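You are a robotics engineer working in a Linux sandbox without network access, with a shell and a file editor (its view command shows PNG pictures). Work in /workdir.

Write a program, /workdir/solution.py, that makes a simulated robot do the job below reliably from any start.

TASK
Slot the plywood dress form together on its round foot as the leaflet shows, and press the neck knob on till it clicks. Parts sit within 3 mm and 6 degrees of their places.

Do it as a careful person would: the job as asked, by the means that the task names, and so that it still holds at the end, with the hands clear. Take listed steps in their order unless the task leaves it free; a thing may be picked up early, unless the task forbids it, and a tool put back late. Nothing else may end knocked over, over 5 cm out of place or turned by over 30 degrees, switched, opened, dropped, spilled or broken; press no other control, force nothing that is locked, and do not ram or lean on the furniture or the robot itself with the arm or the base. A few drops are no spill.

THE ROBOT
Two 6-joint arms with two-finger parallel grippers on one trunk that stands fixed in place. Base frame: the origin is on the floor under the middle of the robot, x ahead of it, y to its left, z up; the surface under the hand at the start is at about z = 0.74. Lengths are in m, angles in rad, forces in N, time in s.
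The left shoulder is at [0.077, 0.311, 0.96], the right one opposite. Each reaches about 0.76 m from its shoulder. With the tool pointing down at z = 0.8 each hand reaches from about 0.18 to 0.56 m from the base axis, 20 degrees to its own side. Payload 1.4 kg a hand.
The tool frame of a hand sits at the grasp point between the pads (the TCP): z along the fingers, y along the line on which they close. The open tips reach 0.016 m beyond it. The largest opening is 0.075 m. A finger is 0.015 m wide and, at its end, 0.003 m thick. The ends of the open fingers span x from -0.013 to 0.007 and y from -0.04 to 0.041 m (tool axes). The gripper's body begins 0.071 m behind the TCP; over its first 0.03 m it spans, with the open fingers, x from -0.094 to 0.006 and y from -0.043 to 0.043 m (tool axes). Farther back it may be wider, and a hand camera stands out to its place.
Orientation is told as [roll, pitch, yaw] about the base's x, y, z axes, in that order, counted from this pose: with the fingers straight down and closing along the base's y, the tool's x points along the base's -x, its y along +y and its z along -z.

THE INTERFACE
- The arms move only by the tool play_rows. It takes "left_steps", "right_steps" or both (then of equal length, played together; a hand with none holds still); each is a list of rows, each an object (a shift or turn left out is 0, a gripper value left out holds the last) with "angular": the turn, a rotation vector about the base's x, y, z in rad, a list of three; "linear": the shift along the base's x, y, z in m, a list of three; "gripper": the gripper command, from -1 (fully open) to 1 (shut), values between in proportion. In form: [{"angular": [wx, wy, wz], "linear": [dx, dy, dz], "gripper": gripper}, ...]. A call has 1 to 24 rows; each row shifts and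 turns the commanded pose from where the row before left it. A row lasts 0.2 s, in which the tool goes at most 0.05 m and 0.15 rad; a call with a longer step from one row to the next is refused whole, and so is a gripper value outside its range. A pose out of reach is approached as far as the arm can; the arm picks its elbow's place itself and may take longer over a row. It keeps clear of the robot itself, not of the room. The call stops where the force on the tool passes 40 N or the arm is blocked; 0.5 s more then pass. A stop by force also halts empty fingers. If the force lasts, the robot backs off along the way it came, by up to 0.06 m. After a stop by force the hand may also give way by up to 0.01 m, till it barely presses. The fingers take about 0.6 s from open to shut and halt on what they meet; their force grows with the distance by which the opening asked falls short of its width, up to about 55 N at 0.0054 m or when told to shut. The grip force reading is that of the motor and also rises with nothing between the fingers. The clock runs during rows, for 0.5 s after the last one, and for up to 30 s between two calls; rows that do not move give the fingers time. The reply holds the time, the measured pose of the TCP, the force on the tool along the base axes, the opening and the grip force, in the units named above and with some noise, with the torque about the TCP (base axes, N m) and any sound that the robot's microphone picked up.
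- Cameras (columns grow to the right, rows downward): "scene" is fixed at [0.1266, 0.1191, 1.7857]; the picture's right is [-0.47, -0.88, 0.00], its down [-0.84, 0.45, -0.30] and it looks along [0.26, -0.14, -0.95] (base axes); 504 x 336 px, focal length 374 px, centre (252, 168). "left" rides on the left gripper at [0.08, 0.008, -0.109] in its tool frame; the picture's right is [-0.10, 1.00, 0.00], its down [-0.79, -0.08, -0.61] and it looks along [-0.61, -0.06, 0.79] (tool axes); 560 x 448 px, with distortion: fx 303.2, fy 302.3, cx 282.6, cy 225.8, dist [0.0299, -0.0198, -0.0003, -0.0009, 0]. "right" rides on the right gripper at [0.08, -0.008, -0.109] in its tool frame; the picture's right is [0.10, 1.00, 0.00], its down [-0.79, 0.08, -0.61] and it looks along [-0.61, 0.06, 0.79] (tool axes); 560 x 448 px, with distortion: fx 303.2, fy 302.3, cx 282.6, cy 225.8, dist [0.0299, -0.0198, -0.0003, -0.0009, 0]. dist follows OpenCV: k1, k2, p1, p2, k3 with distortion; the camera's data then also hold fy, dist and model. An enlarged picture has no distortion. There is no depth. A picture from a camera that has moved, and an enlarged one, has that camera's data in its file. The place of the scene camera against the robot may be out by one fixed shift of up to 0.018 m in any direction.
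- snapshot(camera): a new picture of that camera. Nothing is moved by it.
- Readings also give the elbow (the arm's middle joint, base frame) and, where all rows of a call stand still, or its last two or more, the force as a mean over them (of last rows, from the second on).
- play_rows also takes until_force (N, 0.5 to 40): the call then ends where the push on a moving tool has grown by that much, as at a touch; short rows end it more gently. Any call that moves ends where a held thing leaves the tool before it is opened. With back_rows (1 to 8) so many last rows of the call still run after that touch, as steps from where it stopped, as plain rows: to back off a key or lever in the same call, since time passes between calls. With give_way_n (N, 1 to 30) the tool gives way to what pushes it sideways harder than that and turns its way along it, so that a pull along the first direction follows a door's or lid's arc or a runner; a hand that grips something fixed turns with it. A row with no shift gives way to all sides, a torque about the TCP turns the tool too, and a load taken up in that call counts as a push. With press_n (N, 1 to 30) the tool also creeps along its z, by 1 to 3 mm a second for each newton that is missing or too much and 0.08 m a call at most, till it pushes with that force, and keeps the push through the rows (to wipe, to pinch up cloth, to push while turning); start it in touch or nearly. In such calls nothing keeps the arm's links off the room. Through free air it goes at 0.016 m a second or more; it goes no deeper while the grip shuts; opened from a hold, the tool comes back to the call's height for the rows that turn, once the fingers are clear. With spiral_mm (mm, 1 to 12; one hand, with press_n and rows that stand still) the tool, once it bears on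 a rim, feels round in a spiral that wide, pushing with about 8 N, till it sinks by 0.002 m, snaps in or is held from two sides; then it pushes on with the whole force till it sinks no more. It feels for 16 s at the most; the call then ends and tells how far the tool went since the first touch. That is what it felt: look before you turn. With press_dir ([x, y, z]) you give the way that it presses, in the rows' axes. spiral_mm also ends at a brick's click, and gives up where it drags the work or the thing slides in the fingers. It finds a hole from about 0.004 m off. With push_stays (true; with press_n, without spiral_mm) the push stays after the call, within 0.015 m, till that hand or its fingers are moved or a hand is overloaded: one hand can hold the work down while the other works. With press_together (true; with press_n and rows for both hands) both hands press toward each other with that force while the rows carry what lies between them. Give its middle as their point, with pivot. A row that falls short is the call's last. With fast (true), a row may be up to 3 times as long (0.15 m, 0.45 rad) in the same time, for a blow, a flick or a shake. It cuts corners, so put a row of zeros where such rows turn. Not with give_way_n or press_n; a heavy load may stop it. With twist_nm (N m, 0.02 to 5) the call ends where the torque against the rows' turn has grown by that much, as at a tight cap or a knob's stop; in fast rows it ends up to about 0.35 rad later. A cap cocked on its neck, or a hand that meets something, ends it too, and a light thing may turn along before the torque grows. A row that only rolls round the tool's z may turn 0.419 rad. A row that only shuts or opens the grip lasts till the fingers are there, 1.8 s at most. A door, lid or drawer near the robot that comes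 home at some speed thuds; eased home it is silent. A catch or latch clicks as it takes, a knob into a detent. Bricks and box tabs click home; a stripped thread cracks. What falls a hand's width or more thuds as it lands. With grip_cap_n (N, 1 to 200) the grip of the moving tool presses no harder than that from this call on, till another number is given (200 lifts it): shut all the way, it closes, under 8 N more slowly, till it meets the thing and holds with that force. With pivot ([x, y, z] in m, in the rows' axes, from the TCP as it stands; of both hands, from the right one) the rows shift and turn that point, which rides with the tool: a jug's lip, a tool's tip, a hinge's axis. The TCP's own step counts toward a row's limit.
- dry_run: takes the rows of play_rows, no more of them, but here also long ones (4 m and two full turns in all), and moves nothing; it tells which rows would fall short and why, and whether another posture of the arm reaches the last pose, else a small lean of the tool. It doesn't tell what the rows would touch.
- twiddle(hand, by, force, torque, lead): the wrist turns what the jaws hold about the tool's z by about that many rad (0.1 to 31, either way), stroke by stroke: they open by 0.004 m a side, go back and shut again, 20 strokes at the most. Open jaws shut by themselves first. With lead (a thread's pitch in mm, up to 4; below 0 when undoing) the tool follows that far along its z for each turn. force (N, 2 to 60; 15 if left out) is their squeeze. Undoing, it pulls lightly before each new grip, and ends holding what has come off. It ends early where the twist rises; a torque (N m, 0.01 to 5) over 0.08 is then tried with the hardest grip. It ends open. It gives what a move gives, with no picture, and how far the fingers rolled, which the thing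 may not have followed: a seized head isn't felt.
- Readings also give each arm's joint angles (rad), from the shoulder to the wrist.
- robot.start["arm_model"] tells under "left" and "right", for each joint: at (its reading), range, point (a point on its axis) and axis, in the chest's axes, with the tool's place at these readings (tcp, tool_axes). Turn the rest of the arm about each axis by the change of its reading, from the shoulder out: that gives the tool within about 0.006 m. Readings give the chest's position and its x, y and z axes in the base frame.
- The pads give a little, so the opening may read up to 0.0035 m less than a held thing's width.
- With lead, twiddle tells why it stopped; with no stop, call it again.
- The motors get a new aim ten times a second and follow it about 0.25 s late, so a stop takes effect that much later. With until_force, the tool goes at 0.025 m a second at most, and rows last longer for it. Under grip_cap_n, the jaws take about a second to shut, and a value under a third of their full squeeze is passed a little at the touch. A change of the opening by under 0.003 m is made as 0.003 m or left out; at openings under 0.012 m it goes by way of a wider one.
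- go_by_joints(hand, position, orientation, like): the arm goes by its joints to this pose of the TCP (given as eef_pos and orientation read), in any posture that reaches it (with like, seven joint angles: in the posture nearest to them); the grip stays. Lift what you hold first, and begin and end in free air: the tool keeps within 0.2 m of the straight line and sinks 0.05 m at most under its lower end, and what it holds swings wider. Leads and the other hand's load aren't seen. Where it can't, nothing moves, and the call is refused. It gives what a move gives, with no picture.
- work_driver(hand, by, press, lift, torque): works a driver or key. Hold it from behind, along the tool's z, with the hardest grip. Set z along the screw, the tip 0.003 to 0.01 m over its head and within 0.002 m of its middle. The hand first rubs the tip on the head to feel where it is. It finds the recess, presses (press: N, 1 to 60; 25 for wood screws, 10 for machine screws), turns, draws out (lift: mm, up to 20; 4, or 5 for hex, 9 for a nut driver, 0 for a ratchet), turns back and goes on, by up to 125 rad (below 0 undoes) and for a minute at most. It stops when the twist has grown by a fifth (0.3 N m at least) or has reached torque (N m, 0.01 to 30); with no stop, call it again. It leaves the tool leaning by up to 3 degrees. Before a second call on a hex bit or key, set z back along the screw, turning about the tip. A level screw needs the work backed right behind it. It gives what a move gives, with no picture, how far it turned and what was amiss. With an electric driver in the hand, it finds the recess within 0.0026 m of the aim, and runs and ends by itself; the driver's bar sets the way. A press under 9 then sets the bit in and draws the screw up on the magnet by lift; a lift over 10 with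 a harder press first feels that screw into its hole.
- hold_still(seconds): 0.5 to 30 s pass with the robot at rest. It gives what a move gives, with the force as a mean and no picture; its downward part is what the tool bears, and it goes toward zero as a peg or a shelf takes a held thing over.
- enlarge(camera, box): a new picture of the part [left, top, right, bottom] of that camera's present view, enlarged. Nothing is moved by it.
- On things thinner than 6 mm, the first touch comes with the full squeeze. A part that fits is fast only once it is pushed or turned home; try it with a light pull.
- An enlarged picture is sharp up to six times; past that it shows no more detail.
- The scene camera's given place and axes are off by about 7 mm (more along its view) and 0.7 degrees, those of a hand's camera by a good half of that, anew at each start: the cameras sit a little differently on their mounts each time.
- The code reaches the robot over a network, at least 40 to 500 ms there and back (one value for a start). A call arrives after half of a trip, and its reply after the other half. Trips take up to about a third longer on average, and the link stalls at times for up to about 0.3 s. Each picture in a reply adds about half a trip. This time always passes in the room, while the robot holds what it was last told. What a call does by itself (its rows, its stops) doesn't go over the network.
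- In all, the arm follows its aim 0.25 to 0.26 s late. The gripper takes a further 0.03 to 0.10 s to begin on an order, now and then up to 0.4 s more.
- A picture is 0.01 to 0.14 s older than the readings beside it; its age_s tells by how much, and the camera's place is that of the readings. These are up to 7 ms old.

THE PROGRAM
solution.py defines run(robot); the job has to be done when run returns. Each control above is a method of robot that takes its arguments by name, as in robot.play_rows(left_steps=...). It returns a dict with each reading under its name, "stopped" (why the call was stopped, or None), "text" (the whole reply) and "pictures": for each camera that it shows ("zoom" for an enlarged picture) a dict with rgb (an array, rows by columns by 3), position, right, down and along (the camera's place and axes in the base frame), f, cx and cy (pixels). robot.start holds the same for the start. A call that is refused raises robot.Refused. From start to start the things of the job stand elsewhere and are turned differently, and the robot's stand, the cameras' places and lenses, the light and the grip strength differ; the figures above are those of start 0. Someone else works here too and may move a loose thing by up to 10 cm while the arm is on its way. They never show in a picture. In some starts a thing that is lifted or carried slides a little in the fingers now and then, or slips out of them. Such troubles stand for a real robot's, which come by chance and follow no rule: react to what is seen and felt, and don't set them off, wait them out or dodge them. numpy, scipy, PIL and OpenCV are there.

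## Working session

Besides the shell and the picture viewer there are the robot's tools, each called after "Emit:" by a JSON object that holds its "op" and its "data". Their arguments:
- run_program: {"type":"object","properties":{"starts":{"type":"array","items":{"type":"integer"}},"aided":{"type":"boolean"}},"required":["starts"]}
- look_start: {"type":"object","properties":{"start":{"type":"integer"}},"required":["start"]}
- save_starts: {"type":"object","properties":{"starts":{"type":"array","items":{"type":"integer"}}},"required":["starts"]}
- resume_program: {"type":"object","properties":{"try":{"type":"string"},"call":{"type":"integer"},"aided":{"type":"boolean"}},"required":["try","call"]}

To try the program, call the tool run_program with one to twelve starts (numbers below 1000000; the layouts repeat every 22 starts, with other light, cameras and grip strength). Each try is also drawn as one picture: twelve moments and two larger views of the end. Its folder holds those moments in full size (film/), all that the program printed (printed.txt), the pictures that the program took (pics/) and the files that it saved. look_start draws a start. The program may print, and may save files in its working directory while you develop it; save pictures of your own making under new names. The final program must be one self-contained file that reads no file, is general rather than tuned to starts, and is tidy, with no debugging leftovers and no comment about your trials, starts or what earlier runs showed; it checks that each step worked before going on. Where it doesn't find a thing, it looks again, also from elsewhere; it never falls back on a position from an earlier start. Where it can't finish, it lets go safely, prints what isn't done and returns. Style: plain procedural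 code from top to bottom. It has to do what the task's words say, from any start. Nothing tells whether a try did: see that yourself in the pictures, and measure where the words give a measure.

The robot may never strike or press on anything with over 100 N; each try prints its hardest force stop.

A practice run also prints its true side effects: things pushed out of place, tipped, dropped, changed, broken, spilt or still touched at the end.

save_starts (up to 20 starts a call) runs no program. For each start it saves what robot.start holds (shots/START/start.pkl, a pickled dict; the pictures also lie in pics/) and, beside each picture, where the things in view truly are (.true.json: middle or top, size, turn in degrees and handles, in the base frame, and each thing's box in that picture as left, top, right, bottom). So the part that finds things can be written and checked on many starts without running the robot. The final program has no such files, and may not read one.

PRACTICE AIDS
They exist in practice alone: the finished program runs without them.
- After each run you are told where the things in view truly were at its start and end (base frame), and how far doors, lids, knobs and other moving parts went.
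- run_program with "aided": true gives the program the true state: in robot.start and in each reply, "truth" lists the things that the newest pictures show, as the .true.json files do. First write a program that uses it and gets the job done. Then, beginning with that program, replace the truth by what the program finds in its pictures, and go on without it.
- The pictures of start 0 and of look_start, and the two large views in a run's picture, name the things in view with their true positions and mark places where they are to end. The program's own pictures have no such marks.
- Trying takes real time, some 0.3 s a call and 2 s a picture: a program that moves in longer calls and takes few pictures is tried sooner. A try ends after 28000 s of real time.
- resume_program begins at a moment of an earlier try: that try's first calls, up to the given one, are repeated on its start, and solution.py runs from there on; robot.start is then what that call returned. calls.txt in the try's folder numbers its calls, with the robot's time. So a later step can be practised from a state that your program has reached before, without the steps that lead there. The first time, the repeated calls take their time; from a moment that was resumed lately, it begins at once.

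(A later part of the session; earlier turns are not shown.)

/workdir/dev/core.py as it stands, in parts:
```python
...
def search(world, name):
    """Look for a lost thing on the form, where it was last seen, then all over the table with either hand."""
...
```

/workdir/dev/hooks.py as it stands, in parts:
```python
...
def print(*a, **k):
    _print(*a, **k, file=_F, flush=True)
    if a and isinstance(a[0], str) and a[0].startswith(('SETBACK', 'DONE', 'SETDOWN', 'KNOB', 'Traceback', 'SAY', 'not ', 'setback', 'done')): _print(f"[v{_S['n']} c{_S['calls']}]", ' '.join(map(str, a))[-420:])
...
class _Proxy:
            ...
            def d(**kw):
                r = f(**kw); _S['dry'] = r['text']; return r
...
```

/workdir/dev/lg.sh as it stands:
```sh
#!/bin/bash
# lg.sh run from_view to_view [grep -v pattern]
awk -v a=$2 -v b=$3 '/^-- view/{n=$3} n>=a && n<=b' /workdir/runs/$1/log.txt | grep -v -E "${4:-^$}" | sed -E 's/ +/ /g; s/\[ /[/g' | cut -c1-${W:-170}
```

View /tmp/m.png

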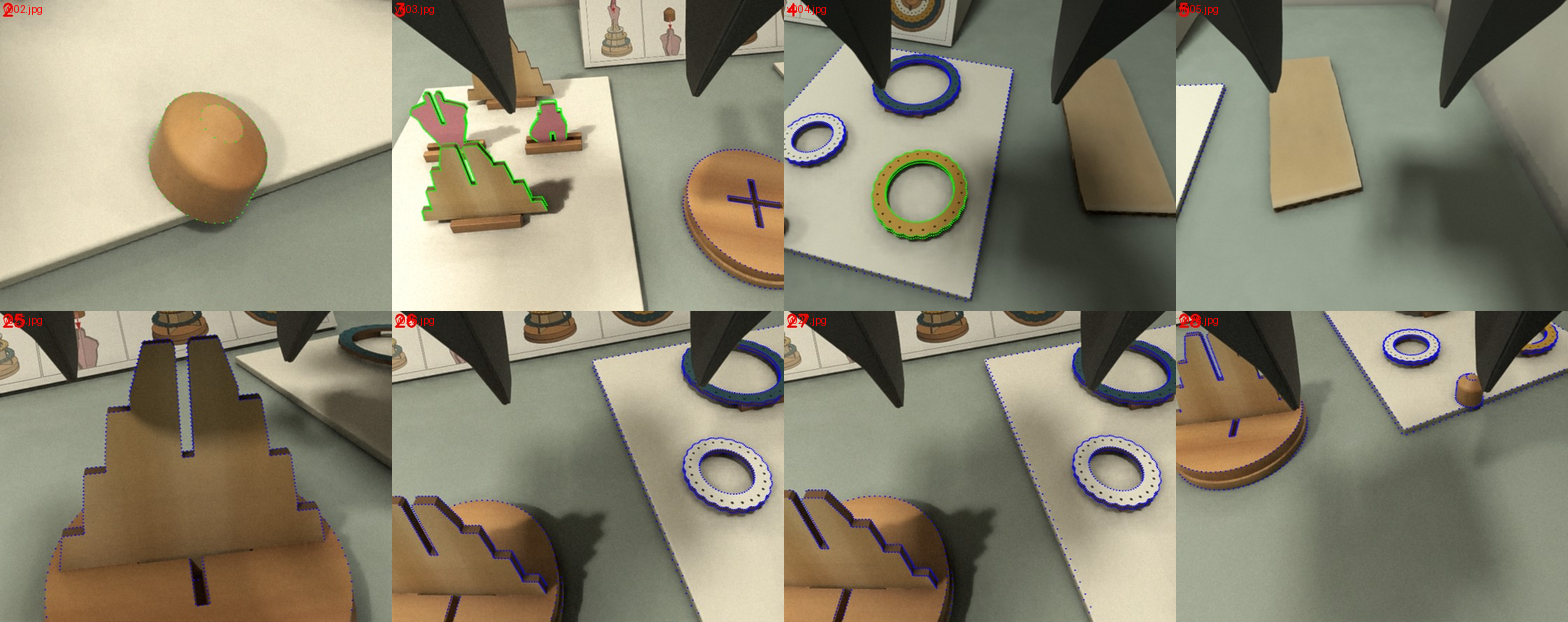

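```bash
cd /workdir/dev; cat > slides.py <<'E'
import re,glob,sys,numpy as np
for f in sorted(glob.glob(f'/workdir/runs/{sys.argv[1]}_*/log.txt')):
    held=pend=None; view=0; k=0
    for l in open(f):
        if l.startswith('-- view'): view=int(l.split()[2]); src=l.split()[3]
        m=re.match(r"PLAN (?:lay )?([a-z ]+) \('(\w+)'",l)
        if m: pend,hand=m.groups(); held=None
        m=re.search(r'play (\w+) .* (-?[\d.]+) at \[',l)
        if m and held and m.group(1)==hand and not re.search(r'\] +at',l) and float(m.group(2))<1: held=None
        if ' 1.0 at' in l and 'play' in l and pend: held=pend; pend=None; k=0
        if l.startswith(('SEATED','SETDOWN')): held=None
        if held and re.match(r'\s+(saw|MISS)\s+'+held,l) and src==hand:
            v=[float(x) for x in re.findall(r'-?\d+\.\d*',l.split('off')[1])]; k+=1
            a=np.linalg.norm(v[:2] if 'hoop' in held or 'knob' in held else v[:3]); d=np.linalg.norm(v[3:])
            if (k>1 and (a>1.5 or d>2) or a>5 or d>5.5): print(f.split('/')[3],view,k,l.strip()[:130])
E
python3 slides.py '02[236]'; cd ..; dev/lg.sh 026_start17 164 168 | cut -c1-200 | grep -v "saw .*\(hoop\|skirt\|bodice\)" | head -40;  dev/lg.sh 026_start16 68 72 | cut -c1-200 | grep -v "saw " | head -40
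```

```text
022_start6 54 2 saw  large hoop n1 sup 1.11 col 0.54 share 0.86 off [ 1.47 -1.62  0.53] [ 0.44  0.28 -1.21]
023_start10 80 1 saw  middle hoop n1 sup 1.10 col 1.00 share 0.93 off [-5.83 -1.04  0.9 ] [1.02 1.16 2.97]
023_start14 167 2 saw  knob n1 sup 0.85 col 0.81 share 0.82 off [-0.21  0.6  -0.6 ] [-2.3  -0.55 -0.47]
023_start14 169 3 saw  knob n1 sup 0.89 col 0.82 share 0.82 off [-0.21  0.6  -0.15] [-2.09 -0.59 -0.31]
023_start9 29 2 saw  tall skirt n1 sup 0.93 col 1.00 share 0.77 off [0.76 0.17 1.94] [-0.43  1.97 -0.  ]
026_start101 79 1 saw  middle hoop n1 sup 1.09 col 0.93 share 0.90 off [ 0.84 -0.55 -5.27] [3.12 5.46 0.76]
026_start16 67 1 saw  middle hoop n1 sup 1.07 col 1.00 share 0.92 off [ 0.32 -5.01 -2.42] [-0.88 -0.97  1.14]
026_start18 95 1 saw  middle hoop n2 sup 1.10 col 1.00 share 0.93 off [-4.99 -0.9   1.03] [1.38 0.62 0.53]
026_start202 85 1 saw  middle hoop n1 sup 1.02 col 1.00 share 0.91 off [-2.27  7.21 -2.41] [-1.01  0.34  4.56]
-- view 164 left f=774 call 463 t=1120
SEATED narrow bodice [-0.03 0.33 0.33]
 play right 26 rows [-140.21 -390.39 -25.24] at [290.6 -424.6 993.2] F [0.6, 0.7, -0.8] open 0.075 lag 1 
 play left 21 rows [-239.72 374.28 19.18] at [288.7 416.4 992.3] F [2.6, 2.9, 1.4] open 0.0298 lag 1 
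PLAN knob ('left', (40, 0)) 0.91 0.98 heading -99 tilt 0
 play left 1 rows [0. 0. 0.] -0.28 at [288.2 416.9 992.2] F [0.9, -0.2, 0.0] open 0.0477 lag 1 
 play left 34 rows [59.6 -390.37 -196.52] at [349.3 26.8 798.2] F [-2.3, 0.8, 1.2] open 0.0477 lag 2 
-- view 165 left f=1198 call 473 t=1134
 MISS knob n3 sup 0.05 col 0.29 share 0.69 off [2.14 4.76 1.76] [23.12 -7.63 1.86]
setback: the knob is not where it was
 play left 1 rows [1.09 -0.34 1.53] at [349.1 26.4 798.6] F [1.0, 0.4, 0.4] open 0.0477 lag 1 
 play right 1 rows [0.1 -1.13 -0.12] at [290.4 -424.5 992.9] F [-0.2, -0.1, 0.1] open 0.075 lag 0 
 play left 1 rows [0. 0. 0.] -1.0 at [349. 26.4 798.1] F [-0.3, 0.3, -0.1] open 0.0747 lag 1 
 play left 18 rows [14.62 94.97 126.96] at [363.3 119.7 923. ] F [4.1, -1.2, 0.9] open 0.0747 lag 3 
-- view 166 left f=555 call 479 t=1139
 saw foot n1 sup 0.98 col 0.84 share 0.39 off [0.08 -0.15 0.12] [2.66 -0.67 -0.2 ]
 play left 28 rows [-75.31 296.49 64.79] at [287.6 417.5 987.3] F [-2.0, -1.1, -1.0] open 0.0747 lag 3 
 play right 30 rows [89.19 350.18 -54.42] at [378.9 -75.9 938.8] F [-0.4, 0.0, 1.9] open 0.075 lag 2 
-- view 167 right f=553 call 486 t=1146
 saw foot n1 sup 0.93 col 0.64 share 0.39 off [0.2 0.16 -0.03] [-0.22 1.1 -0.32]
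 play right 30 rows [-89.32 -349.16 54.18] at [291.1 -423.3 991.1] F [0.5, 0.7, -1.5] open 0.075 lag 2 
 play left 41 rows [-41.02 -362.64 -102.96] at [246.4 54.3 886.6] F [0.6, -0.2, 0.6] open 0.0747 lag 2 
-- view 168 left f=1360 call 493 t=1154
 MISS knob n3 sup 0.13 col 0.30 share 1.00 off [3.85 0.49 4.18] [-3.94 -34.83 3.61]
 play left 6 rows [16.48 -5.48 23.51] at [262.5 48.8 908.7] F [-1.7, 2.8, -0.9] open 0.0747 lag 3 
-- view 68 scene f=593 call 189 t=804
 MISS short skirt n2 sup 0.44 col 1.00 share 0.49 off [0.09 -1.73 -4. ] [1.78 -0.04 0.29]
 MISS tall skirt n2 sup 0.55 col 1.00 share 0.62 off [0.08 -0.33 -0.91] [-0.52 0.27 0.1 ]
 MISS narrow bodice n2 sup 0.46 col 0.90 share 1.00 off [0.7 -1.13 0.66] [1.93 -1.41 0.1 ]
SETDOWN middle hoop 0.66 [0.42 0.21 0.76] 80 39
 play left 45 rows [76.13 19.12 -3.51] at [425.4 202.4 792.4] F [-2.0, 2.9, 0.9] open 0.0104 lag 3 
 play left 9 rows [-1.77 0.57 -34.98] at [425.3 202.2 766.6] F [1.3, -1.7, 4.7] open 0.0102 lag 12 
 play left 2 rows [2.05 -2.6 11.37] at [424.6 201.3 767.4] F [-1.8, 1.2, 0.5] open 0.0102 lag 1 
 play left 1 rows [0. 0. 0.] 0.5466666666666666 at [425.2 201.4 767.9] F [-1.0, 0.2, 0.0] open 0.0173 lag 1 
 play left 9 rows [0.37 0.74 60.23] at [423.4 202.4 824.6] F [-0.9, 1.0, -1.8] open 0.0173 lag 3 
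-- view 69 left f=433 call 197 t=1117
 FOUND middle hoop [(1.11, 0.89, 0.84)] 0.1s [390.32 218.28 750.61] 1
 play left 27 rows [-134.56 217.99 166.87] at [290.5 419.2 993.8] F [-0.3, -1.8, -0.5] open 0.0173 lag 1 
PLAN middle hoop ('left', (50, 36.8)) 0.54 0.67 heading -49 tilt 1
 play left 1 rows [0. 0. 0.] 0.09333333333333327 at [290.5 419.1 993.8] F [-0.1, 0.3, -0.1] open 0.0342 lag 1 
 play left 28 rows [68.38 -225.91 -196.24] at [359.5 193. 799.7] F [-0.2, 0.9, 2.2] open 0.0342 lag 2 
-- view 70 left f=625 call 205 t=1137
 play left 4 rows [0.55 -0. -23.36] at [359.7 193.9 775.8] F [-1.5, -0.6, 0.8] open 0.0342 lag 1 
-- view 71 left f=658 call 207 t=1139
 play left 3 rows [1.16 0.29 -18.98] at [367.4 192.5 762.1] F [-0.6, -0.4, 2.9] open 0.0342 lag 9 
 play left 6 rows [-6.64 1.56 -4.13] at [365.4 192.2 762.2] F [-0.6, 1.1, -0.3] open 0.0342 lag 16 
 play left 2 rows [11.54 -3.77 10.42] at [366.5 191.7 762.5] F [-0.2, 0.6, -1.2] open 0.0342 lag 1 
setback: the left hand was held up
 play left 1 rows [0. 0. 0.] at [366.5 191.7 762.4] F [0.0, 1.4, -0.7] open 0.0342 lag 0 
 play left 1 rows [0. 0. 0.] -0.07200000000000006 at [365.5 191.5 762.8] F [0.0, 1.0, -1.5] open 0.0402 lag 1 
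 play left 6 rows [0.31 0.24 40.38] at [365. 192.4 801.2] F [0.2, -0.6, -1.0] open 0.0402 lag 2 
 play right 1 rows [0.63 0.84 -2.81] at [288.2 -420.7 991.4] F [0.8, -0.7, 1.1] open 0.0174 lag 2 
 play left 1 rows [0. 0. 0.] -1.0 at [364.8 192.1 801.1] F [-0.4, 0.2, -0.6] open 0.075 lag 3 
 play left 25 rows [-57. -93.99 133.81] at [309. 98.3 935.7] F [2.2, 0.2, -2.0] open 0.075 lag 1 
-- view 72 left f=720 call 219 t=1149
 play left 33 rows [-20.32 321.34 55.86] at [288.7 418. 991.7] F [-3.1, -1.4, -2.6] open 0.075 lag 2 
 play right 1 rows [0. 0. 0.] -1.0 at [288. -420.5 991.1] F [-0.3, 0.6, -0.1] open 0.075 lag 0 
 play right 30 rows [38.16 321.54 -61.1 ] at [327. -98.3 931. ] F [0.5, -0.4, 2.3] open 0.075 lag 1 
```

```bash
cd /workdir; grep -n -B2 "short skirt as they\|^FIT short" runs/024_start9/log.txt | grep -v "^--" | cut -c1-150 | head -8; grep -n "PLAN.*short\| 1.0 at" runs/024_start9/log.txt | cut -c1-150 | head -24; grep -n -B3 " 1.0 at" runs/024_start9/log.txt | grep "lag" | sed -n 12,40p | cut -c1-130
```

```text
81--- view 13 left f=511 call 48 t=52
82-   saw  short skirt n1 sup 0.93 col 1.00 share 0.97 off [-2.69  0.04 -0.02] [ 0.42 -3.08  0.04]
83:FIT short skirt 1.0
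124--- view 20 left f=426 call 88 t=79
125-   saw  short skirt n1 sup 0.98 col 0.98 share 0.96 off [ 0.03 -1.   -2.22] [-0.6   1.2  -0.58]
126:FIT short skirt 0
164-   play left 1 rows [0. 0. 0.] 1.0 at [371.3 -50.2 761.3] F [0.1, 0.8, 3.1] open 0.0 lag 11  
165-   play left 1 rows [0. 0. 0.] -1.0 at [377.6 -57.7 762.8] F [2.5, -0.7, 3.3] open 0.0749 lag 17  
64:PLAN short skirt ('left', (40, 0)) 0.97 1.0 heading 2 tilt 0
79:   play left 1 rows [0. 0. 0.] 1.0 at [453.8 271.2 823.9] F [0.7, 0.7, 1.7] open 0.0588 lag 2  
110:PLAN lay short skirt ('left', (105, 0)) 0.7 heading -45 tilt 93
122:   play left 1 rows [0. 0. 0.] 1.0 at [536.8  87.8 761.2] F [-1.2, 0.6, 1.4] open 0.0574 lag 5  
147:PLAN short skirt ('left', (70, 0)) 0.64 0.84 heading 39 tilt 90
164:   play left 1 rows [0. 0. 0.] 1.0 at [371.3 -50.2 761.3] F [0.1, 0.8, 3.1] open 0.0 lag 11  
184:PLAN short skirt ('left', (70, 0)) 0.64 0.84 heading 39 tilt 90
195:   play left 1 rows [0. 0. 0.] 1.0 at [366.8 -52.8 761.6] F [0.9, -0.7, 2.0] open 0.0 lag 9  
215:PLAN short skirt ('left', (70, 0)) 0.63 0.84 heading 37 tilt 90
229:   play left 1 rows [0. 0. 0.] 1.0 at [367.1 -59.5 761.5] F [-2.1, 2.5, 3.5] open 0.0 lag 11  
250:PLAN short skirt ('left', (70, 0)) 0.63 0.84 heading 45 tilt 90
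270:   play left 1 rows [0. 0. 0.] 1.0 at [346.1 -36.2 761.4] F [-1.7, 1.1, 2.7] open 0.0 lag 11  
290:PLAN short skirt ('left', (70, 0)) 0.64 0.85 heading 46 tilt 90
302:   play left 1 rows [0. 0. 0.] 1.0 at [339.1 -33.8 761.1] F [1.1, -0.4, 1.3] open 0.0 lag 9  
320:PLAN short skirt ('left', (70, 0)) 0.64 0.85 heading 47 tilt 90
334:   play left 1 rows [0. 0. 0.] 1.0 at [334.1 -31.3 760.9] F [-0.4, 1.0, 2.6] open 0.0 lag 6  
352:PLAN short skirt ('left', (70, 0)) 0.64 0.84 heading 49 tilt 90
366:   play left 1 rows [0. 0. 0.] 1.0 at [328.3 -31.2 761.6] F [3.6, 0.0, 2.6] open 0.0 lag 4  
384:PLAN short skirt ('right', (75, 0)) 0.39 0.82 heading 47 tilt 90
399:   play right 1 rows [0. 0. 0.] 1.0 at [330.  -29.8 760. ] F [0.5, 1.1, 1.7] open 0.0549 lag 7  
486:   play left 1 rows [0. 0. 0.] 1.0 at [608.1 274.3 870. ] F [1.1, 0.1, 0.5] open 0.0248 lag 1  
638:   play right 1 rows [0. 0. 0.] 1.0 at [ 615.4 -268.7  764.8] F [0.3, -0.5, 0.5] open 0.0112 lag 3  
750:   play right 1 rows [0. 0. 0.] 1.0 at [ 476.4 -310.5  762.6] F [-0.2, 0.5, 0.1] open 0.0115 lag 0  
877:   play right 1 rows [0. 0. 0.] 1.0 at [ 503.5 -145.9  763.8] F [-0.1, -0.9, 1.1] open 0.0616 lag 0  
227-   play left 6 rows [ 0.07  0.48 -1.2 ]  at [368.8 -59.6 757.9] F [-0.7, 2.0, 3.7] open 0.0749 lag 8  
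228-   play left 6 rows [-0.11  0.44  0.57]  at [368.8 -59.3 757.9] F [0.0, 0.0, 3.8] open 0.0749 lag 7  
229:   play left 1 rows [0. 0. 0.] 1.0 at [367.1 -59.5 761.5] F [-2.1, 2.5, 3.5] open 0.0 lag 11  
267-   play left 6 rows [-0.61  0.51  0.  ]  at [344.8 -36.2 757.5] F [-1.9, 1.9, 3.0] open 0.0749 lag 8  
268-   play left 6 rows [-0.33  0.44  0.54]  at [343.5 -36.  757.3] F [-0.7, 1.5, 3.3] open 0.0749 lag 7  
269-   play left 6 rows [ 0.46  0.33 -0.08]  at [343.6 -35.5 757.5] F [-0.8, 2.6, 2.7] open 0.0749 lag 7  
270:   play left 1 rows [0. 0. 0.] 1.0 at [346.1 -36.2 761.4] F [-1.7, 1.1, 2.7] open 0.0 lag 11  
301-   play left 5 rows [-1.44  1.93 -2.67]  at [336.9 -32.3 757.4] F [-0.7, 1.7, 1.3] open 0.0749 lag 4  
302:   play left 1 rows [0. 0. 0.] 1.0 at [339.1 -33.8 761.1] F [1.1, -0.4, 1.3] open 0.0 lag 9  
331-   play left 3 rows [ -0.43   0.82 -19.46]  at [334.4 -29.9 757.2] F [-1.6, 1.0, 2.3] open 0.0745 lag 3  
334:   play left 1 rows [0. 0. 0.] 1.0 at [334.1 -31.3 760.9] F [-0.4, 1.0, 2.6] open 0.0 lag 6  
363-   play left 3 rows [  0.86  -1.36 -17.51]  at [327.6 -28.2 757.3] F [-2.0, 1.7, 1.9] open 0.0749 lag 4  
366:   play left 1 rows [0. 0. 0.] 1.0 at [328.3 -31.2 761.6] F [3.6, 0.0, 2.6] open 0.0 lag 4  
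396-   play right 6 rows [ 0.73  0.47 -0.1 ]  at [330.9 -29.1 760.1] F [0.5, 0.2, 3.7] open 0.0749 lag 7  
397-   play right 6 rows [-0.88 -1.6   0.37]  at [329.1 -31.9 760.1] F [-1.2, -1.4, 3.6] open 0.0749 lag 7  
398-   play right 6 rows [ 0.54  0.67 -0.02]  at [330.1 -30.8 760.4] F [-1.6, -2.5, 1.6] open 0.0749 lag 7  
399:   play right 1 rows [0. 0. 0.] 1.0 at [330.  -29.8 760. ] F [0.5, 1.1, 1.7] open 0.0549 lag 7  
484-   play left 6 rows [-0.32  1.07 -0.06]  at [609.7 275.3 873.6] F [5.7, 0.0, -0.3] open 0.0483 lag 3  
485-   play left 6 rows [-0.8  -0.7  -1.05]  at [608.4 274.  870.8] F [-0.1, 0.1, 0.6] open 0.0483 lag 1  
486:   play left 1 rows [0. 0. 0.] 1.0 at [608.1 274.3 870. ] F [1.1, 0.1, 0.5] open 0.0248 lag 1  
635-   play right 6 rows [0.94 0.14 0.64]  at [ 616.6 -270.2  766.4] F [-0.5, -0.3, 1.3] open 0.0339 lag 4  
636-   play right 6 rows [-1.62  0.27 -1.44]  at [ 612.7 -269.7  764.5] F [-3.3, -0.3, 1.7] open 0.0339 lag 3  
637-   play right 6 rows [ 1.13 -0.12  0.06]  at [ 614.4 -269.4  764.2] F [-3.4, -0.2, 1.3] open 0.0339 lag 3  
638:   play right 1 rows [0. 0. 0.] 1.0 at [ 615.4 -268.7  764.8] F [0.3, -0.5, 0.5] open 0.0112 lag 3  
747-   play right 6 rows [ 1.92 -0.73  1.1 ]  at [ 476.6 -312.   761.8] F [-0.5, 0.8, 1.3] open 0.0339 lag 1  
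748-   play right 6 rows [-0.07  0.96  1.19]  at [ 477.8 -311.1  764.6] F [-0.4, 0.1, 1.0] open 0.0339 lag 1  
749-   play right 6 rows [-1.    0.04 -1.3 ]  at [ 476.4 -310.6  762.5] F [-0.3, 0.3, 0.6] open 0.0339 lag 1  
750:   play right 1 rows [0. 0. 0.] 1.0 at [ 476.4 -310.5  762.6] F [-0.2, 0.5, 0.1] open 0.0115 lag 0  
874-   play right 3 rows [  1.26  -1.33 -18.29]  at [ 505.4 -145.5  765.3] F [0.4, -0.5, 0.8] open 0.0745 lag 2  
```

```bash
cd /workdir/dev; wc -l src/*.py; cat src/a_geometry.py src/b_shapes.py src/c_arm.py
```

```text
   94 src/a_geometry.py
  145 src/b_shapes.py
  106 src/c_arm.py
  167 src/d_world.py
  299 src/e_vision.py
  242 src/f_motion.py
  217 src/g_finding.py
  146 src/h_grips.py
  191 src/i_handling.py
  172 src/j_task.py
 1779 total
"""Slot the plywood dress form together on its foot and press the neck knob on.

Every part is known by its outline. One Kalman filter holds the poses of the parts together with the
errors of both arms and cameras; each picture is matched against the outlines and fed into it.
One hand carries a part while the camera of the other watches the joint.
Poses are 4 x 4 matrices in metres; outlines, spreads and angles are written in mm and degrees.
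"""
from itertools import islice

import cv2
import numpy as np
from scipy.spatial import ConvexHull
from scipy.spatial.transform import Rotation

MM = 0.001
X, Y, Z = np.eye(3)
RANDOM = np.random.default_rng(0)


class Setback(Exception):
    """A step went wrong in a way that calls for a fresh look and another go."""


# ---------------------------------------------------------------- geometry

def unit(v):
    return v / np.maximum(np.linalg.norm(v, axis=-1, keepdims=True), 1e-12)


def spin(vector):
    return cv2.Rodrigues(np.asarray(vector, float))[0]


def turn(axis, degrees):
    return spin(np.radians(degrees) * axis)


def pose(axes=np.eye(3), place=(0, 0, 0)):
    T = np.eye(4)
    T[:3, :3], T[:3, 3] = axes, place
    return T


def inverse(T):
    return pose(T[:3, :3].T, -T[:3, :3].T @ T[:3, 3])


def apply(T, points):
    return np.asarray(points) @ T[:3, :3].T + T[:3, 3]


def shifted(T, step):
    return pose(T[:3, :3], T[:3, 3] + step)


def swivel(centre, degrees):
    """The move that turns things about an upright line."""
    return pose(place=centre) @ pose(turn(Z, degrees)) @ pose(place=-centre)


def from_twist(twist):
    return pose(spin(twist[:3]), twist[3:])


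def to_twist(T):
    return np.r_[Rotation.from_matrix(T[:3, :3]).as_rotvec(), T[:3, 3]]


def adjoint(T):
    A = np.zeros((6, 6))
    A[:3, :3] = A[3:, 3:] = T[:3, :3]
    A[3:, :3] = np.cross(T[:3, 3], T[:3, :3].T).T
    return A


def apart(A, B):
    """The distance between two poses in mm and in degrees."""
    twist = to_twist(inverse(A) @ B)
    return np.linalg.norm(twist[3:]) / MM, np.degrees(np.linalg.norm(twist[:3]))


def heading_of(direction):
    return np.degrees(np.arctan2(direction[1], direction[0]))


def wrapped(degrees, period=360):
    return (degrees + period / 2) % period - period / 2


def variances(spread):
    """The covariance of a twist whose spread is given as three angles and three lengths."""
    return np.diag(np.r_[np.radians(spread[:3]), np.multiply(spread[3:], MM)] ** 2)


# ---------------------------------------------------------------- shapes

UPRIGHT = np.array([X, Z, -Y]).T


def circle(radius, count=96):
    angles = np.arange(count) * 2 * np.pi / count
    return np.c_[np.cos(angles), np.sin(angles)] * np.reshape(radius, (-1, 1))


def slab(loops, low, high, axes=np.eye(3)):
    """A solid cut from sheet, with a signed distance map of its outline."""
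    corner = loops[0].min(0) - 12
    size = loops[0].max(0) + 12 - corner
    cell = max(0.25, size.max() / 600)
    mask = np.zeros((size[::-1] / cell).astype(int) + 1, np.uint8)
    cv2.fillPoly(mask, [np.round((loop - corner) / cell * 16).astype(np.int32) for loop in loops], 1, shift=4)
    field = cv2.distanceTransform(1 - mask, cv2.DIST_L2, 5) - cv2.distanceTransform(mask, cv2.DIST_L2, 5)
    return dict(axes=axes, field=field * cell * MM, corner=corner * MM, cell=cell * MM,
                low=np.r_[loops[0].min(0), low] * MM, high=np.r_[loops[0].max(0), high] * MM)


def outline_distance(solid, points):
    index = (points[..., :2] - solid['corner']) / solid['cell']
    inside = np.clip(np.round(index).astype(int), 0, np.array(solid['field'].shape[::-1]) - 1)
    beyond = np.linalg.norm(np.trunc(index - inside), axis=-1) * solid['cell']
    return solid['field'][inside[..., 1], inside[..., 0]] + beyond


def solid_distance(solid, points):
    points = points @ solid['axes']
    sideways = outline_distance(solid, points)
    through = np.maximum(solid['low'][2] - points[..., 2], points[..., 2] - solid['high'][2])
    return np.hypot(np.maximum(sideways, 0), np.maximum(through, 0)) + np.minimum(np.maximum(sideways, through), 0)


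def rim(loop, height, side, step, axes=np.eye(3)):
    """Edge samples round a face that looks along side * z: point, tangent, both normals, is it a crease."""
    rows = []
    for a, b in zip(loop, np.roll(loop, -1, 0)):
        t, count = unit(b - a), int(np.linalg.norm(b - a) / step + 0.65)
        for k in range(count):
            point = np.r_[a + (b - a) * (k + 0.5) / count, height] * MM
            rows.append(np.r_[axes @ point, axes @ [*t, 0], axes @ [0, 0, side], axes @ [t[1], -t[0], 0], 1])
    return np.array(rows)


def face(solid, side, step):
    """Points well inside one face of a slab, each with its normal."""
    grid = np.mgrid[tuple(slice(solid['low'][i], solid['high'][i], step * MM) for i in (0, 1))].reshape(2, -1).T
    grid = grid[outline_distance(solid, grid) < -2 * MM]
    points = np.c_[grid, np.full(len(grid), solid['high' if side > 0 else 'low'][2])]
    return np.c_[points @ solid['axes'].T, np.tile(solid['axes'][:, 2] * side, (len(grid), 1))]


def sheet_shape(loops, low, high, colour, axes=np.eye(3), step=1.6):
    solid = slab(loops, low, high, axes)
    edges = [rim(loop, height, side, step, axes) for loop in loops for height, side in ((low, -1), (high, 1))]
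    return dict(solids=[solid], edges=np.concatenate(edges), colour=colour,
                skin=np.r_[face(solid, 1, 2.5 * step), face(solid, -1, 2.5 * step)])


def panel_shape(colour, one_side, other_side=None):
    outline = np.r_[one_side, np.array(other_side or one_side)[::-1] * [-1, 1]]
    return sheet_shape([outline], -2, 2, colour, UPRIGHT)


def hoop_shape(colour, outer, inner):
    crests = np.cos(np.pi * wrapped(np.arange(144), 6) / 6)
    return sheet_shape([circle(outer - 1.3 * (1 - crests), 144), circle(inner, 60)[::-1]], 0, 4, colour, step=2.4)


def foot_shape():
    arm = np.array([(2.45, 2.45), (22.8, 2.45), (22.8, -2.45)])
    cross = np.concatenate([arm @ turn(Z, 90 * k)[:2, :2] for k in range(4)])
    top, bottom = slab([circle(58), cross], -14, 0), slab([circle(59)], -22, -14)
    edges = np.r_[rim(circle(58), 0, 1, 3), rim(cross, 0, 1, 1.6), rim(circle(59), -22, -1, 3)]
    return dict(solids=[top, bottom], edges=edges, skin=face(top, 1, 8), colour='orange')


def knob_shape():
    profile = np.array([(8.7, 10), (8.7, 0), (13, 0), (13, 18), (12, 20.7), (5.1, 27), (0, 27)]) * MM
    along = unit(np.diff(profile, axis=0))
    normals = np.c_[along[:, 1], 0 * along[:, 0], -along[:, 0]]
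    corners, along = np.insert(profile, 1, 0, axis=1), np.insert(along, 1, 0, axis=1)
    half, edges, skin = turn(Z, 5), [], []
    for angle in range(0, 360, 10):
        R = turn(Z, angle)
        for i in range(1, 5 if angle % 30 else 6):
            edges.append(np.r_[R @ corners[i], R @ Y, R @ normals[i - 1], R @ normals[i], i in (1, 2, 5)])
        for i, count in ((1, 1), (2, 9), (3, 1), (4, 4)):
            for k in range(count):
                point, normal = R @ (corners[i] + (corners[i + 1] - corners[i]) * (k + 0.5) / count), R @ normals[i]
                edges.append(np.r_[point, R @ along[i], half @ normal, half.T @ normal, 0])
                skin.append(np.r_[point, normal])
    solids = [slab([circle(13)], 0, 18), slab([circle(9)], 17, 23), slab([circle(5)], 22, 27)]
    return dict(solids=solids, edges=np.array(edges), skin=np.array(skin[::2]), colour='orange')


def slot_below(depth):
    return [(2.2, depth), (2.2, 1.5), (3.7, 0)]


def slot_above(top, floor):
    return [(3.7, top), (2.2, top - 1.5), (2.2, floor)]


SKIRT = [(21, 0), (22, 1), (22, 12), (53, 12), (50, 28), (41.4, 28), (41.4, 32.5), (38.6, 54), (30.4, 54),
         (30.4, 58.5), (27.6, 78), (19.4, 78), (19.4, 83), (13, 102)]
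SHOULDER = [(13, 0), (12.6, 12), (13.6, 23), (21.1, 44.5), (22.1, 56), (27, 64), (25, 70), (8, 77.5), (8, 86.3),
            (6.3, 88)]
NECK = [(12, 44), (12, 52), (8, 52), (8, 62.3), (6.3, 64)]
BOARD = np.array([(-125, -140), (125, -140), (125, 140), (-125, 140)], float)
SHAPES = {
    'foot': foot_shape(),
    'short skirt': panel_shape('tan', SKIRT + slot_above(102, 57)),
    'tall skirt': panel_shape('tan', slot_below(57) + SKIRT + [(13, 126)] + slot_above(126, 114)),
    'large hoop': hoop_shape('teal', 54, 42),
    'middle hoop': hoop_shape('yellow', 43, 31),
    'small hoop': hoop_shape('white', 32, 20),
    'wide bodice': panel_shape('pink', slot_below(12) + SHOULDER + slot_above(88, 48)),
    'narrow bodice': panel_shape('pink', slot_below(24) + [(13, 0), (15, 10), (22, 20), (23, 26), (18.5, 35)] + NECK,
                                 slot_below(24) + [(13, 0), (14.5, 18), (16, 32)] + NECK),
    'knob': knob_shape(),
    'panel board': sheet_shape([BOARD], -8, 0, 'white', step=7),
}
SHAPES['hoop board'] = SHAPES['panel board']
PANELS = ('short skirt', 'tall skirt', 'wide bodice', 'narrow bodice')
HOOPS = ('large hoop', 'middle hoop', 'small hoop')
BOARDS = {'panel board': PANELS, 'hoop board': HOOPS}
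# Hues as the logarithms of red over green and of green over blue, then the tolerance of each.
HUES = {'orange': (0.33, 0.35, 0.15, 0.17), 'tan': (0.2, 0.31, 0.12, 0.16), 'pink': (0.42, -0.08, 0.19, 0.16),
        'teal': (-0.27, -0.07, 0.19, 0.16), 'yellow': (0.23, 0.74, 0.16, 0.36), 'white': (0.03, 0.04, 0.13, 0.16)}
TABLE = 0.74


def middle_of(name):
    points = SHAPES[name]['edges'][:, :3]
    return (points.min(0) + points.max(0)) / 2


def radius_of(name):
    return np.linalg.norm(SHAPES[name]['edges'][:, :3] - middle_of(name), axis=1).max()


# ---------------------------------------------------------------- arms and grippers

HANDS = {'left': 1, 'right': -1}
DOWN = np.diag([-1.0, 1, -1])
FLANGE = np.array([[0, 0, 1.0], [0, 1, 0], [-1, 0, 0]])
LOWEST = np.array([-2.583, -1.536, 0.035, -1.536, 0.035, -2.059])
HIGHEST = np.array([3.019, 2.059, 3.054, 1.536, 3.107, 2.059])
STRAIGHT = np.array([0, 0, np.pi / 2, 0, np.pi / 2, 0])
MASSES = np.array([0, 0, 1.15, 0.75, 0.6, 0, 0.75])
YIELD = np.array([0, 0.0006, 0.0008, 0.006, 0.01, 0])
STIFFNESS = np.array([80, 80, 80, 10, 10, 10])
WIDEST = 0.075
PAD = np.array([1.5, 0, 6.5]) * MM
# Cross-sections of a finger in the tool's frame: z, far x, near x, inner and outer y from the pad.
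FINGER = np.array([(12.5, -4.8, 7.1, 0, 2.6), (-13.8, -28, 7.1, 1, 7.2), (-45, -61, 7.4, 2.5, 20),
                   (-58, -94, 7.5, 3, 25), (-70, -94, 7.5, 4, 25)])
PALM = np.array([(x, y, z) for x in (-94, 7) for y in (-45, 45) for z in (-70, -105)]) * MM
# The camera, its stalk, the housing and the wrist as balls: x, y, z, radius.
BALLS = np.array([(88, 0, -120, 30), (40, 0, -135, 22), (-44, 0, -115, 42), (-44, 0, -170, 85)]) * MM


def shoulder(hand):
    return np.array([0.06, 0.3 * HANDS[hand], 0.96])


def tool_axes(heading, pitch):
    """Fingers that lean forward from straight down by the pitch and close across the heading."""
    return turn(Z, heading) @ turn(Y, -pitch) @ DOWN


def arm_chain(hand, joints):
    """A point and the axis of each joint, and the tool's pose."""
    side = HANDS[hand]
    links = ((shoulder(hand), -side * Z), ((0.02, 0, 0), Y), ((0, 0, 0.264), Y), ((0.245, 0, 0.06), Y),
             ((0.074, 0, 0), side * Z), ((0, 0, 0), -side * X))
    R, point, points, axes = np.eye(3), np.zeros(3), [], []
    for (offset, axis), angle in zip(links, joints - STRAIGHT):
        point = point + R @ offset
        points.append(point)
        axes.append(R @ axis)
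        R = R @ spin(axis * angle)
    return np.array(points), np.array(axes), pose(R @ FLANGE, point + R @ [0.1663, 0, -0.044])


def arm_joints(hand, T):
    """The joint angles for a tool pose, and how far it lies inside the arm's reach."""
    side = HANDS[hand]
    wrist = apply(T, [-0.044, 0, -0.1663]) - shoulder(hand)
    swing = np.arctan2(wrist[1], wrist[0])
    R = spin(-swing * Z) @ T[:3, :3] @ FLANGE.T
    pitch, yaw = np.arctan2(-R[2, 0], R[0, 0]), np.arcsin(np.clip(R[1, 0], -1, 1))
    rest = (spin(pitch * Y) @ spin(yaw * Z)).T @ R
    out, up = np.hypot(*wrist[:2]) - 0.02 - 0.074 * np.cos(pitch), wrist[2] + 0.074 * np.sin(pitch)
    upper, fore = 0.264, np.hypot(0.245, 0.06)
    bend = np.arccos(np.clip((out ** 2 + up ** 2 - upper ** 2 - fore ** 2) / (2 * upper * fore), -1, 1))
    lift = np.arctan2(out, up) - np.arctan2(fore * np.sin(bend), upper + fore * np.cos(bend))
    elbow = bend + np.arctan2(0.06, 0.245)
    joints = STRAIGHT + [-side * swing, lift, elbow - np.pi / 2, pitch - lift - elbow + np.pi / 2, side * yaw,
                         -side * np.arctan2(rest[2, 1], rest[1, 1])]
    return joints, upper + fore - np.hypot(out, up)


def gravity_torques(hand, joints):
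    points, axes, T = arm_chain(hand, joints)
    arms = np.r_[points, [apply(T, [-0.03, 0, -0.1])]] - points[:, None]
    torques = arms[..., 0] * axes[:, None, 1] - arms[..., 1] * axes[:, None, 0]
    return 9.81 * np.triu(torques * MASSES, 1).sum(1)


def pressing(hand, joints):
    """The change of the joints' aims that makes the pads press straight down with one newton more."""
    points, axes, T = arm_chain(hand, joints)
    return (np.cross(Z, apply(T, PAD) - points) * axes).sum(1) * (1 / STIFFNESS + YIELD)


def finger_corners(sections, side, opening):
    return np.array([(x, side * (y + opening / 2 / MM), z) for z, far, near, inner, outer in sections
                     for x in (far, near) for y in (inner, outer)]) * MM


def finger_edges(opening):
    """Samples of the edges that outline the fingers in the hand's own camera."""
    lines = (((7.1, 0.3, 12.5), (7.1, 2.5, 12.5), 3), ((7.1, 2.5, 12.5), (7, 7.2, -13.8), 16),
             ((7, 7.2, -13.8), (7.5, 24.2, -55.7), 24), ((-4.8, -0.6, 11.7), (-50.8, 2.2, -39.2), 24))
    rows = []
    for side in (1, -1):
        for a, b, count in lines:
            a, b = ((np.array(end) * MM + Y * opening / 2) * [1, side, 1] for end in (a, b))
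            rows += [np.r_[a + (b - a) * t, unit(b - a)] for t in np.linspace(0, 1, count + 4)[2:-2]]
    return np.array(rows)


def gripper_hulls(opening):
    corners = [finger_corners(part, side, opening) for side in (1, -1) for part in (FINGER[:2], FINGER[1:3], FINGER[2:])]
    return [ConvexHull(points).equations for points in corners + [PALM]]


def gripper_balls(opening):
    """Balls that cover the hand: x, y, z, radius."""
    sections = np.array([np.interp(np.arange(-12.5, 70, 3.3), -FINGER[:, 0], column) for column in FINGER.T]).T
    fingers = np.concatenate([np.linspace(far, near, min(int((near - far)[0, 0] / 0.0035) + 2, 9)).reshape(-1, 3)
                              for side in (1, -1) for far, near in finger_corners(sections, side, opening).reshape(-1, 2, 2, 3)])
    palm = [(x, y, -78, 8) for x in np.linspace(-86, -1, 9) for y in np.linspace(-37, 37, 8)]
    return np.r_[np.c_[fingers, 0.15 * np.maximum(-0.04 - fingers[:, 0], 0)], np.array(palm) * MM, BALLS]
```

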